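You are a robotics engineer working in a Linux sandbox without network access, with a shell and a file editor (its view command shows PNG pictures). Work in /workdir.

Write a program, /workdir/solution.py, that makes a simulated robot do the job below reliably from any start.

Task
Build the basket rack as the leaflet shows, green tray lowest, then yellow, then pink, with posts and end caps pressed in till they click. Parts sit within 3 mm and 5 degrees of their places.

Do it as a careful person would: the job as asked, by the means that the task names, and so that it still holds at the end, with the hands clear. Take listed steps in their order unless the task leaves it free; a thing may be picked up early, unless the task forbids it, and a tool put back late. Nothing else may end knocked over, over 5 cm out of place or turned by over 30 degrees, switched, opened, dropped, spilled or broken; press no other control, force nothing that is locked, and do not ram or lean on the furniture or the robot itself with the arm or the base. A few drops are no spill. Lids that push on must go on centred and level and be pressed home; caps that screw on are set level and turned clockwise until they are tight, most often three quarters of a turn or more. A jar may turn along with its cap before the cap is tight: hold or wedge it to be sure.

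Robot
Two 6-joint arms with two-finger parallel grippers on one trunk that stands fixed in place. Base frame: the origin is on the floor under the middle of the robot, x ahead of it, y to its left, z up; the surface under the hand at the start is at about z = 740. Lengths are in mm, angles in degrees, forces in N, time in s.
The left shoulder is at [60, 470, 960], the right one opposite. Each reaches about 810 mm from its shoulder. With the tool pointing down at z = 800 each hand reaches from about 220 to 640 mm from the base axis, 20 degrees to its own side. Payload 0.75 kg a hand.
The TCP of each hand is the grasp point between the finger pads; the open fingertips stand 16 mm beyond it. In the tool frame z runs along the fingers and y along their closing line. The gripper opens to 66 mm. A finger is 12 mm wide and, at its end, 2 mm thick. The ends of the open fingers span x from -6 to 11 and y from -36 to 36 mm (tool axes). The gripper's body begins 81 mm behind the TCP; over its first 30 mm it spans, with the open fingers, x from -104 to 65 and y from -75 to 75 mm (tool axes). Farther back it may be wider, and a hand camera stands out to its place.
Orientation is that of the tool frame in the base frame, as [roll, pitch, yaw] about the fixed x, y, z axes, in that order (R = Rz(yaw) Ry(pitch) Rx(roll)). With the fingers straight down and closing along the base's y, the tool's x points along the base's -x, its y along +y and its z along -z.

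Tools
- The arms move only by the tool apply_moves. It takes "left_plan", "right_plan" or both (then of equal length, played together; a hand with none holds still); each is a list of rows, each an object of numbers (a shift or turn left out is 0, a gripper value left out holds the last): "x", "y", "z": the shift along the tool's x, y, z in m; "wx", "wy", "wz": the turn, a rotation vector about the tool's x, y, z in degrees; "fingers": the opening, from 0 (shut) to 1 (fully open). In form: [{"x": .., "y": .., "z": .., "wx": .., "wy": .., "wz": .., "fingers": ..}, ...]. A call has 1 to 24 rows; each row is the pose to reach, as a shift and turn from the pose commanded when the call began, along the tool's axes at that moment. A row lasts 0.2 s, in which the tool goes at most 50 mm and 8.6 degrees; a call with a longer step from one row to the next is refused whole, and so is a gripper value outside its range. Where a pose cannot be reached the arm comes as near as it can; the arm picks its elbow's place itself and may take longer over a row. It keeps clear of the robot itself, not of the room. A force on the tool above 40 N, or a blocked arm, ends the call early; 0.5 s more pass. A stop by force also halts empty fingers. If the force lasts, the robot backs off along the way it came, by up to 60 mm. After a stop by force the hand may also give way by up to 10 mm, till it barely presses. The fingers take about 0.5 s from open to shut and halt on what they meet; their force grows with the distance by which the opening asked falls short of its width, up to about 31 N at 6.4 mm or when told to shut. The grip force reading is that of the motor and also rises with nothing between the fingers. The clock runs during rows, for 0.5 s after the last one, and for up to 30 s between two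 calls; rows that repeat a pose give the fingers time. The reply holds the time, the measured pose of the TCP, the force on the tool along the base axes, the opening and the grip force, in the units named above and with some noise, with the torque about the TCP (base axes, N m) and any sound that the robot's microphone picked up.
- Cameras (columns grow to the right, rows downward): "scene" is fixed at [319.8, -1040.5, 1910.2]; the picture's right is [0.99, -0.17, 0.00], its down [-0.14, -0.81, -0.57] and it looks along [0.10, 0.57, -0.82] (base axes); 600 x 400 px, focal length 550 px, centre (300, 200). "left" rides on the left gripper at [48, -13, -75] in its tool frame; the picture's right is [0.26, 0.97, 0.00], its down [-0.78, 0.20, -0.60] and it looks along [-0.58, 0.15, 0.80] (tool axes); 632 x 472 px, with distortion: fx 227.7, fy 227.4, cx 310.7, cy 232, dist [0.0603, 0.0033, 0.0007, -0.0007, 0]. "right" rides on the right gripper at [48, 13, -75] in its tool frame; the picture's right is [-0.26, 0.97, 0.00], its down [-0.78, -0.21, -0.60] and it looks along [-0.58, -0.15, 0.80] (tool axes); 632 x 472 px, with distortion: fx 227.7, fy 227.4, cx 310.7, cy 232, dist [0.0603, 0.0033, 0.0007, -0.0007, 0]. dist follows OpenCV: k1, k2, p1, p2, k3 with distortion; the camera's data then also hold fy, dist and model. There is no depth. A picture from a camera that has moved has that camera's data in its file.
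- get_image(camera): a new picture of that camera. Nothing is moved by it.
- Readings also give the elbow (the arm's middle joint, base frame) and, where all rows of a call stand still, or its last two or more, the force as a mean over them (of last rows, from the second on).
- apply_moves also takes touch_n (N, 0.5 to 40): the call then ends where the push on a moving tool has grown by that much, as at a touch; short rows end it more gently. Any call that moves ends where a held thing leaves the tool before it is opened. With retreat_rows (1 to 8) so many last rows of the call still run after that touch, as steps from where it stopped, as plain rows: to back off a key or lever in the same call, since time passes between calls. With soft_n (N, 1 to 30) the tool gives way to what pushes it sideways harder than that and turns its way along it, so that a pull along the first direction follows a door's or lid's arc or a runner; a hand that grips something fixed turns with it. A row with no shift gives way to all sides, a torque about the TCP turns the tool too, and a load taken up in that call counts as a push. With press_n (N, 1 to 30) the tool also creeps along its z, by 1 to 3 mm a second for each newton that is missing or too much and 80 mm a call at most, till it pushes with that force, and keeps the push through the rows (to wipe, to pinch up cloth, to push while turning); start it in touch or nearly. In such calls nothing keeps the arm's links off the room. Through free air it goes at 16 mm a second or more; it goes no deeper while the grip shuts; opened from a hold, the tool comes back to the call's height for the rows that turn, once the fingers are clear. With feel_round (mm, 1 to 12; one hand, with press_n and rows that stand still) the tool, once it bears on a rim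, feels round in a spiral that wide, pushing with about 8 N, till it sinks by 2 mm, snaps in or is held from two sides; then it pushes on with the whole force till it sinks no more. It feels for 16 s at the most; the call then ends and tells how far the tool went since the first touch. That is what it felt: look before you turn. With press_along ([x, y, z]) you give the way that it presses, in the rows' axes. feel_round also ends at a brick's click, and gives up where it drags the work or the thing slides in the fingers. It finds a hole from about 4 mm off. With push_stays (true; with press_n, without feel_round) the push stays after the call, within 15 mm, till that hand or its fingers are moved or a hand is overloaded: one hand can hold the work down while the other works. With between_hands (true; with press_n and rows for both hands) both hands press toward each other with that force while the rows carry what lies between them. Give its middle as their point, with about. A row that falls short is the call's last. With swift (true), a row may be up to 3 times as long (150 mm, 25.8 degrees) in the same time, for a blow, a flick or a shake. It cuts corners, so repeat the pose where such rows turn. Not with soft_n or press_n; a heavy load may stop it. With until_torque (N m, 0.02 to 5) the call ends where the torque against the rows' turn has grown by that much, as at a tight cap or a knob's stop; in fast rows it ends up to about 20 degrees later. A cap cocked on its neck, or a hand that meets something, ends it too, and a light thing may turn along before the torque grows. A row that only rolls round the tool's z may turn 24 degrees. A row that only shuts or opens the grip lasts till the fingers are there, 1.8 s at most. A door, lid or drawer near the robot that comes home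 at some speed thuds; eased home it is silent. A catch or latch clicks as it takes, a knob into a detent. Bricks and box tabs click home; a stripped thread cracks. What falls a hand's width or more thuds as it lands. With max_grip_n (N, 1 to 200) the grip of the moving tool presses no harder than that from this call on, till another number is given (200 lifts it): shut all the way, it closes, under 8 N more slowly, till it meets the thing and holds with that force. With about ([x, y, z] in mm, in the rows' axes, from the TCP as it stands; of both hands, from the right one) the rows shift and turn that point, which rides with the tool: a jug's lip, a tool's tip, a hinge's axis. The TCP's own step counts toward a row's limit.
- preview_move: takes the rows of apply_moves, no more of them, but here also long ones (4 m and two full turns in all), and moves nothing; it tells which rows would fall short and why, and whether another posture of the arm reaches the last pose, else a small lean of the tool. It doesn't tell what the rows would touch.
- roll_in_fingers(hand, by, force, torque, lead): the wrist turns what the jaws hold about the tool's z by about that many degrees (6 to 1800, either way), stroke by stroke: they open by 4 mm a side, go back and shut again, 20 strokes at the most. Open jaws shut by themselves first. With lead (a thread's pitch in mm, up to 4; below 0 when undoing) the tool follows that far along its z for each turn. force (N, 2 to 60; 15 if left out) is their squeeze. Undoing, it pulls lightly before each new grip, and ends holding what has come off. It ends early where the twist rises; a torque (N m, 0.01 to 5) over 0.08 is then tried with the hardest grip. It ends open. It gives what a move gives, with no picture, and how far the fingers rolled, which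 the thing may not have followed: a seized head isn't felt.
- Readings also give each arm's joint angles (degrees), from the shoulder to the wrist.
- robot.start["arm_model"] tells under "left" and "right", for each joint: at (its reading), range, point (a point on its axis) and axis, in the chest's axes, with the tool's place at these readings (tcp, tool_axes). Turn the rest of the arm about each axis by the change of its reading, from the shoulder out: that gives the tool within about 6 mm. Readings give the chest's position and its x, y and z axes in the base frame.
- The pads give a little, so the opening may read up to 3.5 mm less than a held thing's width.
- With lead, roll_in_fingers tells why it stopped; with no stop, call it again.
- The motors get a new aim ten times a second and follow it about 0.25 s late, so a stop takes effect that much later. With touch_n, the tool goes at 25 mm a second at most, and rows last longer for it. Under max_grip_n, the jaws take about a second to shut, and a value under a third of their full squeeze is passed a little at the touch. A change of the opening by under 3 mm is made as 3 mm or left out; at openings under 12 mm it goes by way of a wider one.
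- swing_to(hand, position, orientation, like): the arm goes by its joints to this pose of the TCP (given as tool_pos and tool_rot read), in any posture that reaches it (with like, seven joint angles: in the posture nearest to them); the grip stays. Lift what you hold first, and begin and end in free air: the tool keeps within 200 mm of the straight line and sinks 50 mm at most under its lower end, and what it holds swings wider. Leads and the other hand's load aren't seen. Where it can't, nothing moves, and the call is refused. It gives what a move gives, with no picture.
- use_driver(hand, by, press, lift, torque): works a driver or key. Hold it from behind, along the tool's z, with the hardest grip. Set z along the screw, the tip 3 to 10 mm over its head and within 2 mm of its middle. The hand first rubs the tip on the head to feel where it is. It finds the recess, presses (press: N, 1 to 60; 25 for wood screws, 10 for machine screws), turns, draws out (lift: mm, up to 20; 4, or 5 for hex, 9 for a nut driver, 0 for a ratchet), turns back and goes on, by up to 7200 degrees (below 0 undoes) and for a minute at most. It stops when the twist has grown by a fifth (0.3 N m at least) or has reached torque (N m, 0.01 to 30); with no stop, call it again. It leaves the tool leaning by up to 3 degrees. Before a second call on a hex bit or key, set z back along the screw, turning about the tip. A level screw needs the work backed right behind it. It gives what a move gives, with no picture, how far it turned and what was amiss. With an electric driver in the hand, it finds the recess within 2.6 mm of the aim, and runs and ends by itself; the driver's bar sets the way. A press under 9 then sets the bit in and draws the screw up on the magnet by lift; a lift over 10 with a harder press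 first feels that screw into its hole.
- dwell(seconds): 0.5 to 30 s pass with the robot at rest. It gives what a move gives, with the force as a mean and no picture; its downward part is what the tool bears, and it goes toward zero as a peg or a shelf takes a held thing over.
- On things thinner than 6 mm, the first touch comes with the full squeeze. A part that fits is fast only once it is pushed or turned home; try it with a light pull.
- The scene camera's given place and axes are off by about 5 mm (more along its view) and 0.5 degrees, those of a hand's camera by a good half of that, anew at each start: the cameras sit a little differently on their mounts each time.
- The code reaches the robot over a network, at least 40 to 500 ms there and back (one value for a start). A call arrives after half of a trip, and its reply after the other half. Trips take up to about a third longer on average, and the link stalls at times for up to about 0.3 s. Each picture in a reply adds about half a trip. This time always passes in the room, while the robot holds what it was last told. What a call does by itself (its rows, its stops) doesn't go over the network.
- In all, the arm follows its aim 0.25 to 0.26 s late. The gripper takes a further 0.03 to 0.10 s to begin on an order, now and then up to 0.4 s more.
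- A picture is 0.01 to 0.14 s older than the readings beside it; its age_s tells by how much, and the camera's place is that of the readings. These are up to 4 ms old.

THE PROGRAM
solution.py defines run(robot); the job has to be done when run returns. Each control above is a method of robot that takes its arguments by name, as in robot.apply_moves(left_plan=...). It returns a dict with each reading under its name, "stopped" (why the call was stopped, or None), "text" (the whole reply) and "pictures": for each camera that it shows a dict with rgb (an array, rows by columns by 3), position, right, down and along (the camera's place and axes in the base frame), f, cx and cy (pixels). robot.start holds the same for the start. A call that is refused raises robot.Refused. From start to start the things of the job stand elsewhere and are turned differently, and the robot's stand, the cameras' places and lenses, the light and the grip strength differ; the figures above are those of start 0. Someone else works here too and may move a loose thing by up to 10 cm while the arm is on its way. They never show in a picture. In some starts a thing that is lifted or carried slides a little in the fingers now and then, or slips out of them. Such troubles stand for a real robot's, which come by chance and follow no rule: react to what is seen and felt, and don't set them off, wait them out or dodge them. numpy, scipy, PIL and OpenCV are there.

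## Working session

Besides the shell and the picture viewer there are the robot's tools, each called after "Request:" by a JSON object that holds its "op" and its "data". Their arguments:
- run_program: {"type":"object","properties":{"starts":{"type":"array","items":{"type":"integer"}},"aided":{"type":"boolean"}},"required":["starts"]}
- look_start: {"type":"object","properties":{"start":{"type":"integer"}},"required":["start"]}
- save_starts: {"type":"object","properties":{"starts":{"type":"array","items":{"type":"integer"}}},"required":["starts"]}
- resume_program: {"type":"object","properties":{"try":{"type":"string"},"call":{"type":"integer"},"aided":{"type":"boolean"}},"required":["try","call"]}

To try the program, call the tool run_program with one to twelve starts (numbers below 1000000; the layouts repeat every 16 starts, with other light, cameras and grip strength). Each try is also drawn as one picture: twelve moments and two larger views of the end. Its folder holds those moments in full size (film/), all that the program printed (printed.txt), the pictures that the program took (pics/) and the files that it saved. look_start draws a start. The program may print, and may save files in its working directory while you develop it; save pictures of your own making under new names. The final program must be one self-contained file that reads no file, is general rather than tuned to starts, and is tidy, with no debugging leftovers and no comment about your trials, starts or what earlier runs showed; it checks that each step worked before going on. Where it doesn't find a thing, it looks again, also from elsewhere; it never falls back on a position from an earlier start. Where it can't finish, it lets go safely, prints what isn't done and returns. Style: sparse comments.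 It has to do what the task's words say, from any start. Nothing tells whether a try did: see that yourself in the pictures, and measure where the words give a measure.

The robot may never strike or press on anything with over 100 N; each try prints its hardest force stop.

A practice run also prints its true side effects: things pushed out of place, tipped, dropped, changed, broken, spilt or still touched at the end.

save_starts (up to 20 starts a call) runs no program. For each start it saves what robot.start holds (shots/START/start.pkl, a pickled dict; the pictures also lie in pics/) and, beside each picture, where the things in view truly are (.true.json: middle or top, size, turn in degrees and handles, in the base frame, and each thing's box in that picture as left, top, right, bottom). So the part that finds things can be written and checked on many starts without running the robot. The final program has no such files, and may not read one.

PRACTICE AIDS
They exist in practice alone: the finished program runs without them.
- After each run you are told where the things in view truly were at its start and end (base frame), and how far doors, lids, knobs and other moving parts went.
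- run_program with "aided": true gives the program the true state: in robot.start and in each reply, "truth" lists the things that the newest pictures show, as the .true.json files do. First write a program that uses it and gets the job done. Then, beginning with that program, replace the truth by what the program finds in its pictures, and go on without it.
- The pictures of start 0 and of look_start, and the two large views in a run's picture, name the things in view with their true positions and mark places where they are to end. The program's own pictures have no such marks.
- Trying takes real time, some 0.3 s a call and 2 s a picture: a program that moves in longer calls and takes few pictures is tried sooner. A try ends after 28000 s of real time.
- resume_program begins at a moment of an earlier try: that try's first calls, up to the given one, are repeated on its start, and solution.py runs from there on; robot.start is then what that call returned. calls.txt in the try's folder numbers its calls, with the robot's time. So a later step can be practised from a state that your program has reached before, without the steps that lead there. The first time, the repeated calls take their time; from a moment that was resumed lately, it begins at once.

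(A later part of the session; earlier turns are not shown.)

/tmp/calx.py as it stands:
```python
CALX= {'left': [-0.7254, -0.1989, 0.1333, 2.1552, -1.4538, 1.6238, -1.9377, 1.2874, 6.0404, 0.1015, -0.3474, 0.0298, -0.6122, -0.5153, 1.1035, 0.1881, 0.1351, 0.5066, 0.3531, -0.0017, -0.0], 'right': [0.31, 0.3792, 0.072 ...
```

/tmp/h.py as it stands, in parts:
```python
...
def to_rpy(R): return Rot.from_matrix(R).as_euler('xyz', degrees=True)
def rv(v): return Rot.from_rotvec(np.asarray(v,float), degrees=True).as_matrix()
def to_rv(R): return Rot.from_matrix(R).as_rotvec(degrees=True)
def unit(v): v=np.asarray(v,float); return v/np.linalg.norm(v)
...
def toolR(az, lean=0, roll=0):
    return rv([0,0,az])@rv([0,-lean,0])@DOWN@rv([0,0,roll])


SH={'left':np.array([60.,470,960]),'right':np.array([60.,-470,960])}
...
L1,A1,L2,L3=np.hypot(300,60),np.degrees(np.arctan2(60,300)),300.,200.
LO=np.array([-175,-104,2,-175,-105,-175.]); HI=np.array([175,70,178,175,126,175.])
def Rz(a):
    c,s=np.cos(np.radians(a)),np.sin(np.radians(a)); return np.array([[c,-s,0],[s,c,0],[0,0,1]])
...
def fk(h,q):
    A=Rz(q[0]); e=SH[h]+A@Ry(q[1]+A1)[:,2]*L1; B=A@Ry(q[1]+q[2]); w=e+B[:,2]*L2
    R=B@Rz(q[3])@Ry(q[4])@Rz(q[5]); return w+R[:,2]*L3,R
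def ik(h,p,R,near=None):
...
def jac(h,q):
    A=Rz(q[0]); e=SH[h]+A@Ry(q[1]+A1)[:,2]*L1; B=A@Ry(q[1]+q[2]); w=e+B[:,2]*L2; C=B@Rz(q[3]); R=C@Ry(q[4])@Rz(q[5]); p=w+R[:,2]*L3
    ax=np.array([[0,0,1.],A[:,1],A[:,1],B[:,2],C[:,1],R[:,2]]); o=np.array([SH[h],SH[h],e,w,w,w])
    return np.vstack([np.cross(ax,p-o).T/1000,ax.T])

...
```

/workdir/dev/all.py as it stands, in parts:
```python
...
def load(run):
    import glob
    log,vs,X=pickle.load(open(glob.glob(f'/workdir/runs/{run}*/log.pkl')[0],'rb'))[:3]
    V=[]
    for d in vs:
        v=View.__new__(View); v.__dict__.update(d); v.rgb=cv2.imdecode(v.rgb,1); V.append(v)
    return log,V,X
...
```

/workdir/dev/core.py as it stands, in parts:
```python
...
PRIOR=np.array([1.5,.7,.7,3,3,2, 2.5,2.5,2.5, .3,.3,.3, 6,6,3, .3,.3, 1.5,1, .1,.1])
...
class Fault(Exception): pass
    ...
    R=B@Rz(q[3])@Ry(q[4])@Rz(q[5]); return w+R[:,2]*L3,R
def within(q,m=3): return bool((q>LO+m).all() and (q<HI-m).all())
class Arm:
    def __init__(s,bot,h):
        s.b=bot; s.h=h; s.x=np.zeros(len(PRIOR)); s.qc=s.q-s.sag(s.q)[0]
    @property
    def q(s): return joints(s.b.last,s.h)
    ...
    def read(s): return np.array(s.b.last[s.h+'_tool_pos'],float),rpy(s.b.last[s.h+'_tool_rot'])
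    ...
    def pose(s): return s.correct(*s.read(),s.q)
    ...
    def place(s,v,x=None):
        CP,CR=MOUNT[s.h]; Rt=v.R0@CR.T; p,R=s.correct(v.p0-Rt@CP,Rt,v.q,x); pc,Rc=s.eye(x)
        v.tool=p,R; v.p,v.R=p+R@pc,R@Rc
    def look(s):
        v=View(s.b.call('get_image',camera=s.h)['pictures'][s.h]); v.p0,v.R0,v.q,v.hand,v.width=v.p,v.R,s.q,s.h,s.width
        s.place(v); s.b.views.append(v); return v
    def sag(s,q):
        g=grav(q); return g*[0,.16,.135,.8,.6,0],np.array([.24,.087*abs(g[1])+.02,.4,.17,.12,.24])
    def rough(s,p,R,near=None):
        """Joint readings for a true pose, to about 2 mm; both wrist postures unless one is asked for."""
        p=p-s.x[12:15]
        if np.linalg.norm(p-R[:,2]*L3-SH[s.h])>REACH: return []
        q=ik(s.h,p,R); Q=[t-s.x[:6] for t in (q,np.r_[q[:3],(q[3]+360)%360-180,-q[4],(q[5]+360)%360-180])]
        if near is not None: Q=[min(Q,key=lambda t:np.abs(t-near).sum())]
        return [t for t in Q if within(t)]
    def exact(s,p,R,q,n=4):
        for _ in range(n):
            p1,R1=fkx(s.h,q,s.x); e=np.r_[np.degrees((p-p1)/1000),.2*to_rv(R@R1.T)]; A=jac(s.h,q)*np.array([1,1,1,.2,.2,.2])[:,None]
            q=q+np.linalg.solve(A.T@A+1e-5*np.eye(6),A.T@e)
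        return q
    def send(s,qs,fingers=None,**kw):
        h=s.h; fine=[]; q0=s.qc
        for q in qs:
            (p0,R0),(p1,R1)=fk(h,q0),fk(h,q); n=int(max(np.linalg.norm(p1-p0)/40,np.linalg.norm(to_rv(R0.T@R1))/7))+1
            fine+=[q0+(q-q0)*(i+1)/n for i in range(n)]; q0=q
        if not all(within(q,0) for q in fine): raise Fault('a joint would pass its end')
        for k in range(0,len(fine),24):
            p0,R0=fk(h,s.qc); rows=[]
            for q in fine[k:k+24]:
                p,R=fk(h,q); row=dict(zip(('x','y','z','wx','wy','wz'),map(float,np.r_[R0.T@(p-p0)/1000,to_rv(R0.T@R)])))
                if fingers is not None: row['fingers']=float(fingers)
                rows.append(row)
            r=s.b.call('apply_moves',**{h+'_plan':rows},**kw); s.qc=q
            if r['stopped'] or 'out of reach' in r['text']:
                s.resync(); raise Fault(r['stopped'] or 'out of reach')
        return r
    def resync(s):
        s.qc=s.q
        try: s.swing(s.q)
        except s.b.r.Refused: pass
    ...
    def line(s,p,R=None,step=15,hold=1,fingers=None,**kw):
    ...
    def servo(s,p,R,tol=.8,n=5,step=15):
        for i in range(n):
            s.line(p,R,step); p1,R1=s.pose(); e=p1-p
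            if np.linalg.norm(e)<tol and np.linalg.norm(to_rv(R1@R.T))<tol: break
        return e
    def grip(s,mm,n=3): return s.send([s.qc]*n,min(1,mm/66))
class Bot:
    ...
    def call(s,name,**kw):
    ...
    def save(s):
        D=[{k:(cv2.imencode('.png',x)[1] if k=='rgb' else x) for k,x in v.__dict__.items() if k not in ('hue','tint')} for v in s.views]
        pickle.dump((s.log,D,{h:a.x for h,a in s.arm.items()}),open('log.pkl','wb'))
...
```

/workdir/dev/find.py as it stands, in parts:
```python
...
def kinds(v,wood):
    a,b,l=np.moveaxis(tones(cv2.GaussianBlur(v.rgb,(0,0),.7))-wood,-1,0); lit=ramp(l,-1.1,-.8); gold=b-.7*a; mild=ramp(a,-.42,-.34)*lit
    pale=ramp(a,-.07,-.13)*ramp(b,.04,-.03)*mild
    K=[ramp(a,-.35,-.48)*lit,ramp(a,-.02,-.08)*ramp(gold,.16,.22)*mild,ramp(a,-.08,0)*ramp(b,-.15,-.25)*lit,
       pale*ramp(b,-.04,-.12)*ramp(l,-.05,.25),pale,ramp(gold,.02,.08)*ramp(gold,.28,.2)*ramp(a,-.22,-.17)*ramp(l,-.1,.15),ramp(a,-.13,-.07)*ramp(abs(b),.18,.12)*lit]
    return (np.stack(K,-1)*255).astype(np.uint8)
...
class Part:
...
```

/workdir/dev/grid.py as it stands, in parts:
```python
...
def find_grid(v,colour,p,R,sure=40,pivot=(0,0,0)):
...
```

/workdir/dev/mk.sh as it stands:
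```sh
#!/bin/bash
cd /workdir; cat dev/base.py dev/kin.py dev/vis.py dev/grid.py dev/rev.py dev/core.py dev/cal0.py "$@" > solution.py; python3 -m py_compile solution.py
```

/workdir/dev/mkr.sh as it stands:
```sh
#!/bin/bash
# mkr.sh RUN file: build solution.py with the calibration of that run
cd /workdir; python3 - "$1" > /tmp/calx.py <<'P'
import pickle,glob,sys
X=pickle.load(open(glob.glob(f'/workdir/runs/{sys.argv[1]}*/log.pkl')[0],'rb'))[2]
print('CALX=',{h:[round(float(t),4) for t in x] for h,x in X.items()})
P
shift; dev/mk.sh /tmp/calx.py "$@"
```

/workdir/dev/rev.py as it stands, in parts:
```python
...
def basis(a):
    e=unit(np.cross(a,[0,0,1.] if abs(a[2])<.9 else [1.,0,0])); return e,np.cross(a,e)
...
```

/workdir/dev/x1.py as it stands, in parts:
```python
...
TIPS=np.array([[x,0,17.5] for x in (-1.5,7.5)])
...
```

```bash
cd /workdir; cp dev/core.py dev/core_old2.py; python3 - <<'E'
s=open('dev/core.py').read()
i=s.index("    def rough("); j=s.index("    def exact(")
s=s[:i]+'''    def solve(s,p,R):
        """Joint readings for a true pose, to about 2 mm, or None where the arm works badly."""
        p=p-s.x[12:15]; w=p-R[:,2]*L3-SH[s.h]
        if not 200**2<w@w<REACH**2: return None
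        q=ik(s.h,p,R)-s.x[:6]
        if within(q,6) and q[2]<155 and min(q[4],q[4]+s.x[4])>11 and q[4]<(100 if abs(q[5])>110 else 118): return q
    def trace(s,poses,step=15):
        """Joint readings along straight lines through the poses."""
        Q=[s.solve(*poses[0])]
        for (p0,R0),(p1,R1) in zip(poses,poses[1:]):
            w=to_rv(R0.T@R1); n=int(max(np.linalg.norm(p1-p0)/step,np.linalg.norm(w)*3/step))+1
            for i in range(1,n+1):
                q=s.solve(p0+(p1-p0)*i/n,R0@rv(w*i/n))
                if q is None or Q[-1] is None or np.abs(q-Q[-1]).max()>25: return None
                Q.append(q)
        return Q
'''+s[j:]
s=s.replace("n=int(max(np.linalg.norm(p1-p0)/40,np.linalg.norm(to_rv(R0.T@R1))/7))+1","n=int(max(np.abs(q-q0).max()/9,np.abs((q-q0)[:3]).sum()/4.4 if np.linalg.norm(p1-p0)>30 else 0,np.linalg.norm(p1-p0)/36,np.linalg.norm(to_rv(R0.T@R1))/6))+1")
s=s.replace('''            (p0,R0),(p1,R1)=fk(h,q0),fk(h,q); n=int(max(np.abs(q-q0).max()/9,np.abs((q-q0)[:3]).sum()/4.4 if np.linalg.norm(p1-p0)>30 else 0,np.linalg.norm(p1-p0)/36,np.linalg.norm(to_rv(R0.T@R1))/6))+1
''','''            step=np.abs([jac(h,q0+(q-q0)*t)@(q-q0) for t in (0,.25,.5,.75,1)]).reshape(5,2,3)
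            n=int(max(np.abs(q-q0).max()/10,*np.linalg.norm(step,axis=2).max(0)/[2.3,7.5]))+1
''')
s=s.replace("def within(q,m=3): return bool((q>LO+m).all() and (q<HI-m).all())",'''def within(q,m=3): return bool((q>LO+m).all() and (q<HI-m).all())
def strain(q):
    """Cost of a posture that is near the end of the reach, a straight wrist or a joint's end."""
    span=np.sqrt(L1**2+L2**2+2*L1*L2*np.cos(np.radians(q[2]-A1))); up=lambda x,a,b:min(1,max(0,(x-a)/(b-a)))
    return 3*up(span,555,596)**2+3*up(q[4],38,11)**2+up(abs(q[3]),80,170)+up(abs(q[5]),120,170)+up(q[2],120,155)''')
s=s.replace("        s.place(v); s.b.views.append(v); return v","        s.place(v); s.b.views.append(v)\n        if s.wood is not None: v.kinds=kinds(v,s.wood)\n        return v")
s=s.replace("s.x=np.zeros(len(PRIOR));","s.x=np.zeros(len(PRIOR)); s.wood=None;")
s=s.replace("if k not in ('hue','tint')}","if k not in ('hue','tint','kinds','open')}")
s=s.replace("s.resync(); raise Fault(r['stopped'] or 'out of reach')","s.resync(); raise Fault(r['stopped'] or 'out of reach')")
open('dev/core.py','w').write(s)
E
cat > dev/plan.py <<'E'

def block(lo,hi,step):
    G=np.stack(np.meshgrid(*[np.linspace(a,b,int((b-a)/step)+2) for a,b in zip(lo,hi)]),-1).reshape(-1,3)
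    return G[((G==lo)|(G==hi)).any(1)]
def finger_points():
    Z=[17.5,14,10,6,2,-3,-9,-16,-24,-33,-44,-55]; at=[-55,-40,-20,0,17.5]; P=[]
    for z in Z:
        x0,x1,t=(np.interp(z,at,f) for f in ([-28,-22,-14,-6.5,-1.5],[27,23,17,11,7.5],[26,23,18,10,2]))
        P+=[[x,y,z] for x in np.linspace(x0,x1,3 if z<8 else 2) for y in (0,t)]
    return np.array(P)
JAW=finger_points(); TIPS=np.array([[-1.5,0,17.5],[7.5,0,17.5]])
def tube(r,zs,n=10): return np.array([[r*np.cos(t),r*np.sin(t),z] for z in zs for t in np.arange(n)*2*np.pi/n])
BODY={h:np.vstack([block([-27,-75,-100],[20,75,-73],18),block([-20,-50,-73],[20,50,-58],20),block([30,0,-98],[66,26,-72],16)*[1,s,1],
                   block([-110,-21,-135],[-45,21,-83],20),tube(38,range(-120,-250,-20))]) for h,s in (('right',1),('left',-1))}
def jaws(w): J=JAW+[0,w/2,0]; return np.vstack([J,J*[1,-1,1]])
TRAY=[([0,0,4.5],[122,72,4.5])]+[b for s in (-1,1) for b in (([0,80*s,13],[90,8,13]),([131*s,0,22],[9,88,22]),([114*s,76,22],[26,12,22]),([114*s,-76,22],[26,12,22]))]
TRAY_SKIN=np.vstack([block([-140,-88,0],[140,88,0.1],20)[::2],block([-140,-88,26],[140,88,26.1],20)[::2]])
TRAY_SKIN=np.array([[u,v,z] for z in (0,22,44) for u in np.linspace(-140,140,21) for v in np.linspace(-88,88,13) if z==0 or abs(u)==140 or abs(v)==88])
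SOCKETS=np.array([[u,v,44] for u in (-126.2,126.2) for v in (-73.9,73.9)]); TIER=112.; SPIGOT=7.25
def frame(a): e=basis(a); return np.column_stack([e[0],e[1],a])
def slab(p,R,c,half,give=0): return p+R@c,R,half,False,give
def rod(c,a,r,long,give=0): return c,frame(a),[r,1e3,long/2],True,give
def solid_of(part,give=0):
    return rod(part.c,part.a,10.5 if part.kind=='post' else 11,part.long,give)
def skin_of(kind,o,a): return o+tube(10.5,np.linspace(0,85,8) if kind=='post' else (0,10,20),6)@frame(a).T
class Room:
    """Boxes and cylinders that the hand has to keep clear of."""
    def __init__(s,solids): s.c,s.R,s.half,s.round,s.give=[np.array(t) for t in zip(*solids)]; s.size=np.abs(s.R*np.where(s.half>500,s.half[:,:1],s.half)[:,None]).sum(2)
    def gap(s,P,most=20):
        k=((s.c+s.size+most>P.min(0))&(s.c-s.size-most<P.max(0))).all(1)
        if not k.any(): return most
        q=np.abs((P-s.c[k,None])@s.R[k]); r=s.round[k]; q[r,:,0]=np.hypot(q[r,:,0],q[r,:,1]); q-=s.half[k,None]
        d=np.sqrt((np.maximum(q,0)**2).sum(2))+np.minimum(q.max(2),0)
        return min(most,(d.min(1)+s.give[k]).min())
    def hand(s,h,p,R,w,load=None,fingers=True):
        """Least clearance of the hand and its load; the body needs 5 mm more than the fingers."""
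        B=BODY[h]@R.T+p; g=min(s.gap(B,25),B[:,2].min()-TABLE)-5
        if fingers and g>-5: g=min(g,s.gap(jaws(w)@R.T+p))
        if load is not None and g>-5: g=min(g,s.gap(load@R.T+p))
        return g
def squeeze(gap): return np.inf if gap<-1.5 else .05*max(0,8-gap)**2
def hold_R(a,r,lean,flip):
    """Tool axes for a round part with axis a, gripped from the side opposite r; lean 0 is from its top."""
    c,s=np.cos(np.radians(lean)),np.sin(np.radians(lean)); z=r*s-a*c; x=(a*s+r*c)*(1 if flip else -1)
    return np.array([x,[z[1]*x[2]-z[2]*x[1],z[2]*x[0]-z[0]*x[2],z[0]*x[1]-z[1]*x[0]],z]).T
def grip_pose(part,g):
    r=unit(g['r']-part.a*(g['r']@part.a)); R=hold_R(part.a,r,g['lean'],g['flip']); at=part.o+g['along']*part.a
    if part.kind=='cap' and part.a[2]>-.7: p=at+r-R@TIPS[(TIPS@R.T@part.a).argmin()]
    elif abs(part.a[2])>.7 and part.kind=='post': p=at-R@[3,0,3]
    else:
        p=at-R@[3,0,8]; p=p+r*(g['deep']-((p+TIPS@R.T-at)@r).max())
    return p+R[:,1]*g.get('aside',0),R
def grip_styles(part):
    """Ways to hold a part, each with the variants that clutter may call for."""
    if abs(part.a[2])>.7:
        down=part.a[2]<0; along=(68 if part.kind=='post' else 8.75) if not down else (17 if part.kind=='post' else 11)
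        for lean in ((130,140) if down else (25,35,45,55,62)):
            for flip in (0,1):
                for az in range(0,360,15):
                    yield abs(lean-45)/20*(not down)+2*flip,dict(r=Rz(az)[:,0],lean=lean,flip=flip,along=along,deep=6,rise=False),[(0,34,0),(.5,27,0)]
        return
    for lean in (50,60,68,90,112):
        for flip in (0,1):
            for side,deep in ((0,8.5),(0,5.5),(10,6.5),(-10,6.5),(18,4.7),(-18,4.7)):
                for along in ((58,44,70,30) if part.kind=='post' else (8.5,)):
                    cost=2*flip+abs(lean-57)/25+(8.5-deep)*.3+abs(side)/25+abs(along-58)/15*(part.kind=='post')
                    yield cost,dict(r=rv(side*part.a)@-UP,lean=lean,flip=flip,along=along,deep=deep,rise=True),[(0,34,0),(.4,26,0),(1,26,3),(1,26,-3)]
def way_in(g,p,R):
    """Where the hand looks from, and where it starts its last approach."""
    back=-unit(g['r']) if g['rise'] else -R[:,2]
    return p+back*38+UP*(25 if g['rise'] else 35)-unit(R[:,2]*[1,1,0]+1e-9)*15,p+back*38
def try_grip(arm,room,part,g,variants):
    p,R=grip_pose(part,g); look,pre=way_in(g,p,R); Q=[arm.solve(t,R) for t in (p,pre,look,p+UP*45)]
    if any(q is None for q in Q) or np.ptp(Q,axis=0).max()>45: return None
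    best=None
    for extra,w,aside in variants:
        if best and extra>=best[0]: break
        t=p+R[:,1]*aside
        if part.kind=='post' or abs(part.a[2])<.7:
            if (jaws(w)@R[2]).min()+t[2]<part.c[2]-9.6 and g['rise']: continue
        gap=room.hand(arm.h,t,R,w)
        for s in (t+(pre-p)*.3,pre,look):
            if gap>-1.5: gap=min(gap,room.hand(arm.h,s,R,w))
        cost=extra+squeeze(gap)
        if cost<(best[0] if best else np.inf): best=cost,dict(g,w=w,aside=aside,gap=gap,q=Q[2])
    return best and (best[0]+max(map(strain,Q[:2])),best[1])
def held_as(part,g):
    p,R=grip_pose(part,dict(g,aside=0)); return Part(part.kind,R.T@(part.o-p),R.T@part.a)
def turns(held,a):
    """Tool axes that point a held part along a, all the way round it."""
    R=frame(a)@frame(held.a).T
    return [rv(a*t)@R for t in range(0,360,10)]
def seat_way(held,H,R):
    p=H-R@held.o; back=unit(R[:,2]*[1,1,0]+1e-9)
    return p-UP*SPIGOT,p+UP*14,p+UP*45-back*55,p-R[:,2]*38+UP*8
def plan_seat(arm,room,held,H,limit=np.inf):
    out=[]
    for R in turns(held,UP):
        way=seat_way(held,H,R); q=arm.solve(way[0],R)
        if q is None: continue
        Q=[q]+[arm.solve(p,R) for p in way[1:]]
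        if any(t is None for t in Q) or np.ptp(Q,axis=0).max()>60: continue
        out.append((strain(q)+strain(Q[1])*.5+strain(Q[2])*.3,len(out),R,way,Q[2]))
    best=limit,None,None
    for cost,_,R,way,q in sorted(out):
        if cost>=best[0]: break
        gap=room.hand(arm.h,way[0],R,32,fingers=held.kind=='post')
        for p in way[2:]:
            if gap>-1.5: gap=min(gap,room.hand(arm.h,p,R,32))
        if cost+squeeze(gap-3)<best[0]: best=cost+squeeze(gap-3),R,q
    return best
def rim_grip(side,lean,flip):
    """Tool pose in a tray's frame. On a short rim the tilted fingers lock against the wall; a long rim is only pinched."""
    tilt,deep,edge=(10,12,[0,-82.5,24]) if side%180 else (TILT,DEEP,[0,-134.7,44.2])
    T=Rz(side+90); X=rv([tilt,0,0]); R=X@toolR(180 if lean>0 else 0,abs(lean),180*flip); t=-X[:,2]
    p=edge-R@[3,0,0]; p=p+R[:,2]*(deep-((p+TIPS@R.T-edge)@t).max())/(R[:,2]@t)
    return T@p,T@R
TILT,DEEP=30,30
E
cat > dev/x2.py <<'E'
def run(robot):
    np.set_printoptions(precision=1,suppress=True,linewidth=190)
    b=Bot(robot); a=b.arm['right']; l=b.arm['left']
    for h in CALX: b.arm[h].x=np.array(CALX[h])
    a.wood=np.array([.27,.36,4.7],np.float32)
    tp,tR=np.array([575.3,-476.6,740]),Rz(-90.1)
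    global TILT,DEEP
    try:
        for TILT,DEEP,lean in ((30,30,20),(30,34,35),(36,27,20)):
            pg,Rg=min((rim_grip(0,s*lean,0) for s in (1,-1)),key=lambda g:-(tR@g[1])[0,2])
            R=tR@Rg; P=tp+tR@pg; q=a.solve(P-R[:,2]*45+UP*40,R); print(TILT,DEEP,lean,q)
            a.send([q-a.sag(q)[0]]*2,30/66); a.servo(P-45*R[:,2],R,tol=2); v=a.look(); g=find_grid(v,'pink',tp,tR,8); tp,tR=g['p'],g['R']
            R=tR@Rg; P=tp+tR@pg; a.servo(P,R,tol=1)
            hold=[Rg.T@-pg,Rg.T]
            def see(tag):
                v=a.look(); p,Rt=v.tool; best=None; piv=np.array([134.7,0,44])
                for d in (0,8,16):
                    Re=Rt@hold[1]@rv([0,-d,0]); pe=p+Rt@hold[0]+Rt@hold[1]@piv-Re@piv; g=find_grid(v,'pink',pe,Re,4,piv)
                    if g and (best is None or g['n']>best['n']): best=g
                g=best
                if not g: print(tag,None); return
                hold[:]=Rt.T@(g['p']-p),Rt.T@g['R']
                print(' ',tag,'tcp',g['R'].T@(p-g['p'])-pg,'rot',to_rv(Rg@Rt.T@g['R']),'w',g['p'],to_rpy(g['R']),g['n'],round(g['margin']),a.width); return g
            def want(dz): Rn=Rz(to_rpy(tR)[2])@hold[1].T; return tp+[0,0,dz]-Rn@hold[0],Rn
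            see('open'); a.grip(0); see('shut')
            p0,R0=a.pose(); a.line(p0+[0,0,90],R0,step=8); see('up')
            a.line(*want(80),step=10); see('level')
            p1,R1=a.pose(); a.line(p1+[0,30,40],R1,step=25); a.line(p1,R1,step=25); b.call('dwell',seconds=15); see('shaken')
            a.line(*want(12),step=8); a.line(*want(0),step=4); see('down'); a.grip(30); g=see('let go')
            p1,R1=a.pose(); a.line(p1-45*R1[:,2],R1,step=8); v=a.look(); g=find_grid(v,'pink',tp,tR,10); tp,tR=g['p'],g['R']; print('  after',tp,to_rpy(tR))
            a.line(a.pose()[0]+[0,0,60])
    finally: b.save()
E
sed -i 's#dev/core.py dev/cal0.py#dev/core.py dev/find.py dev/plan.py#' dev/mk.sh; dev/mkr.sh 012_start0 dev/x2.py
```

```text
(no output)
```

Request:
{"op": "resume_program", "data": {"try": "012_start0", "call": 44}}

```text
start 0: the program ran to its end; ended at 203 s after 75 calls; force stops 0; side effects: none; picture: runs/015_start0/film.png
truly, at the start (base frame, mm): basket tray middle [572.0, -160.0, 762.0], turned -90.0 degrees; basket tray middle [585.0, 183.0, 762.0], turned -81.0 degrees; basket tray middle [572.0, -475.0, 762.0], turned -90.0 degrees; rack post middle [361.0, 139.0, 751.0], turned -162.0 degrees; rack post middle [412.0, 17.0, 786.0], turned -90.0 degrees; rack post middle [412.0, -38.0, 786.0], turned -90.0 degrees; rack post middle [457.0, -97.0, 751.0], turned 66.0 degrees; rack post middle [433.0, -171.0, 751.0], turned -63.0 degrees; rack post middle [412.0, -283.0, 786.0], turned -90.0 degrees; rack post middle [412.0, -338.0, 786.0], turned -90.0 degrees; rack post middle [406.0, -545.0, 751.0], turned -138.0 degrees; end cap middle [406.0, 231.0, 750.0], turned -120.0 degrees; end cap middle [446.0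, 160.0, 750.0], turned 107.0 degrees; end cap middle [393.0, -447.0, 750.0], turned -100.0 degrees; end cap middle [342.0, -630.0, 750.0], turned 91.0 degrees
truly, at the end (base frame, mm): basket tray middle [572.0, -160.0, 762.0], turned -90.0 degrees; basket tray middle [585.0, 183.0, 762.0], turned -81.0 degrees; basket tray middle [577.0, -479.0, 762.0], turned -91.0 degrees; rack post middle [361.0, 139.0, 751.0], turned -162.0 degrees; rack post middle [412.0, 17.0, 786.0], turned -90.0 degrees; rack post middle [412.0, -38.0, 786.0], turned -90.0 degrees; rack post middle [457.0, -97.0, 751.0], turned 66.0 degrees; rack post middle [433.0, -171.0, 751.0], turned -63.0 degrees; rack post middle [412.0, -283.0, 786.0], turned -90.0 degrees; rack post middle [412.0, -338.0, 786.0], turned -90.0 degrees; rack post middle [406.0, -545.0, 751.0], turned -138.0 degrees; end cap middle [406.0, 231.0, 750.0], turned -120.0 degrees; end cap middle [446.0, 160.0, 750.0], turned 107.0 degrees; end cap middle [393.0, -447.0, 750.0], turned -100.0 degrees; end cap middle [342.0, -630.0, 750.0], turned 91.0 degrees
30 30 20 [-30.2  39.6  77.5  41.2  64.7 -44.6]
  open tcp [ 0.5 -0.8 -0.6] rot [0.2 0.2 0.2] w [ 575.3 -476.7  739.8] [  0.1  -0.  -90. ] 70 23 30.1
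  shut tcp [ 0.8 -0.6 -0.7] rot [0.1 0.2 0.3] w [ 575.5 -476.3  740. ] [  0.1  -0.1 -90.1] 70 20 9.2
  up tcp [ 0.3 -0.6 -0.9] rot [-0.1 -3.5 -0.2] w [ 573.6 -478.5  818.8] [ -0.3  -3.9 -90.2] 72 16 9.2
  level tcp [ 0.2 -0.5 -0.9] rot [-0.  -3.5 -0.2] w [ 574.6 -478.9  820.8] [  0.3  -0.7 -89.8] 71 18 9.2
  shaken tcp [ 0.2 -0.5 -0.8] rot [ 0.1 -3.8 -0.3] w [ 575.9 -483.4  819.4] [  0.5  -1.4 -90.3] 71 19 9.2
  down tcp [ 0.2 -0.5 -0.9] rot [-0.1 -3.8 -0.3] w [ 577.5 -478.2  739.9] [  0.1   0.  -90.3] 73 20 9.2
  let go tcp [ 0.1  0.2 -0.6] rot [-0.3 -4.  -0.2] w [ 577.7 -478.2  740. ] [  0.1  -0.  -90.2] 71 19 30.1
  after [ 577.4 -478.   739.9] [  0.1  -0.  -90.2]
30 34 35 [-31.5  34.7  93.7  61.3  48.7 -64. ]
  open tcp [ 0.7 -0.2  0.2] rot [-0.2  0.1 -0.1] w [ 577.6 -478.2  740. ] [  0.1  -0.  -90.3] 47 15 30.1
  shut tcp [ 1.5 -0.4  0.2] rot [-0.1  0.2 -0. ] w [ 577.5 -477.7  739.7] [  0.1  -0.  -90.3] 47 13 8.8
  up tcp [ 1.3 -0.2  0.1] rot [ 0.4 -1.1 -0.2] w [ 576.7 -479.8  824.2] [  0.4  -1.7 -90.4] 46 11 8.8
  level tcp [ 1.2 -0.2  0. ] rot [ 0.5 -1.2 -0.2] w [ 576.  -481.   820.5] [  0.1  -0.3 -90. ] 46 12 8.8
  shaken tcp [ 1.1 -0.2  0.1] rot [ 0.5 -1.5 -0.2] w [ 576.2 -485.6  817.5] [  0.4  -1.1 -90. ] 46 14 8.8
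  down tcp [ 1.1 -0.3  0.2] rot [ 0.2 -1.5 -0.2] w [ 578.8 -479.6  740.5] [ -0.3  -0.  -90.5] 46 14 8.8
  let go tcp [1.  0.4 1.2] rot [ 0.4 -1.7 -0.1] w [ 579.6 -479.5  740. ] [  0.1  -0.  -90.5] 45 13 29.9
  after [ 579.5 -479.6  740. ] [  0.1  -0.  -90.5]
36 27 20 [-32.4  42.9  73.4  45.2  70.2 -45. ]
  open tcp [0.6 0.4 0.3] rot [-0.2  0.1  0.1] w [ 579.5 -479.4  740.1] [  0.1  -0.  -90.5] 71 21 29.9
  shut tcp [ 1.6  0.3 -0.4] rot [-0.3 -0.2  0.1] w [ 578.6 -478.2  740.6] [  0.1  -0.3 -90.2] 72 19 9.7
  up tcp [ 1.7  0.3 -0.3] rot [-0.  -0.3  0.1] w [ 575.7 -477.9  828. ] [  0.   -0.5 -90. ] 70 18 9.7
  level tcp [ 1.7  0.3 -0.2] rot [-0.  -0.3  0.1] w [ 580.3 -482.2  821.4] [  0.5  -0.8 -90.6] 70 18 9.7
  shaken tcp [1.8 0.3 0.1] rot [-0.1 -2.5  0.1] w [ 579.5 -488.3  816.7] [  0.4  -3.5 -90.6] 72 18 9.7
  down tcp [ 1.7  0.3 -0. ] rot [-0.2 -2.6  0. ] w [ 580.6 -480.9  740.4] [  0.1  -0.1 -90.8] 72 18 9.7
  let go tcp [1.5 0.8 0.9] rot [-0.3 -2.6  0.2] w [ 580.7 -480.9  740.2] [  0.1   0.  -90.8] 73 19 29.9
  after [ 581.1 -480.9  739.7] [  0.1   0.  -90.8]
```

```bash
cd /workdir; ls; ls dev; wc -l dev/*.py; cat dev/mk.sh dev/mkr.sh
```

```text
__pycache__
dev
pics
runs
shots
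solution.py
start0
v
all.py
base.py
cal0.py
caldata.py
core.py
core_old.py
core_old2.py
e1.py
e10.py
e11.py
e12.py
e2.py
e3.py
e4.py
e5.py
e6.py
e7.py
e8.py
e9.py
find.py
grid.py
kin.py
lib0.py
mk.sh
mkr.sh
mont.py
plan.py
rev.py
t1.py
t2.py
t3.py
t4.py
vis.py
x1.py
x2.py
   34 dev/all.py
   12 dev/base.py
   27 dev/cal0.py
   20 dev/caldata.py
  143 dev/core.py
  107 dev/core_old.py
  127 dev/core_old2.py
   11 dev/e1.py
   12 dev/e10.py
    7 dev/e11.py
   20 dev/e12.py
   15 dev/e2.py
   12 dev/e3.py
   18 dev/e4.py
   38 dev/e5.py
   22 dev/e6.py
   54 dev/e7.py
   29 dev/e8.py
   43 dev/e9.py
  109 dev/find.py
  101 dev/grid.py
   34 dev/kin.py
   52 dev/lib0.py
   17 dev/mont.py
  118 dev/plan.py
   61 dev/rev.py
    6 dev/t1.py
   27 dev/t2.py
   20 dev/t3.py
   14 dev/t4.py
   22 dev/vis.py
   68 dev/x1.py
   32 dev/x2.py
 1432 total
#!/bin/bash
cd /workdir; cat dev/base.py dev/kin.py dev/vis.py dev/grid.py dev/rev.py dev/core.py dev/find.py dev/plan.py "$@" > solution.py; python3 -m py_compile solution.py
#!/bin/bash
# mkr.sh RUN file: build solution.py with the calibration of that run
cd /workdir; python3 - "$1" > /tmp/calx.py <<'P'
import pickle,glob,sys
X=pickle.load(open(glob.glob(f'/workdir/runs/{sys.argv[1]}*/log.pkl')[0],'rb'))[2]
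print('CALX=',{h:[round(float(t),4) for t in x] for h,x in X.items()})
P
shift; dev/mk.sh /tmp/calx.py "$@"
```

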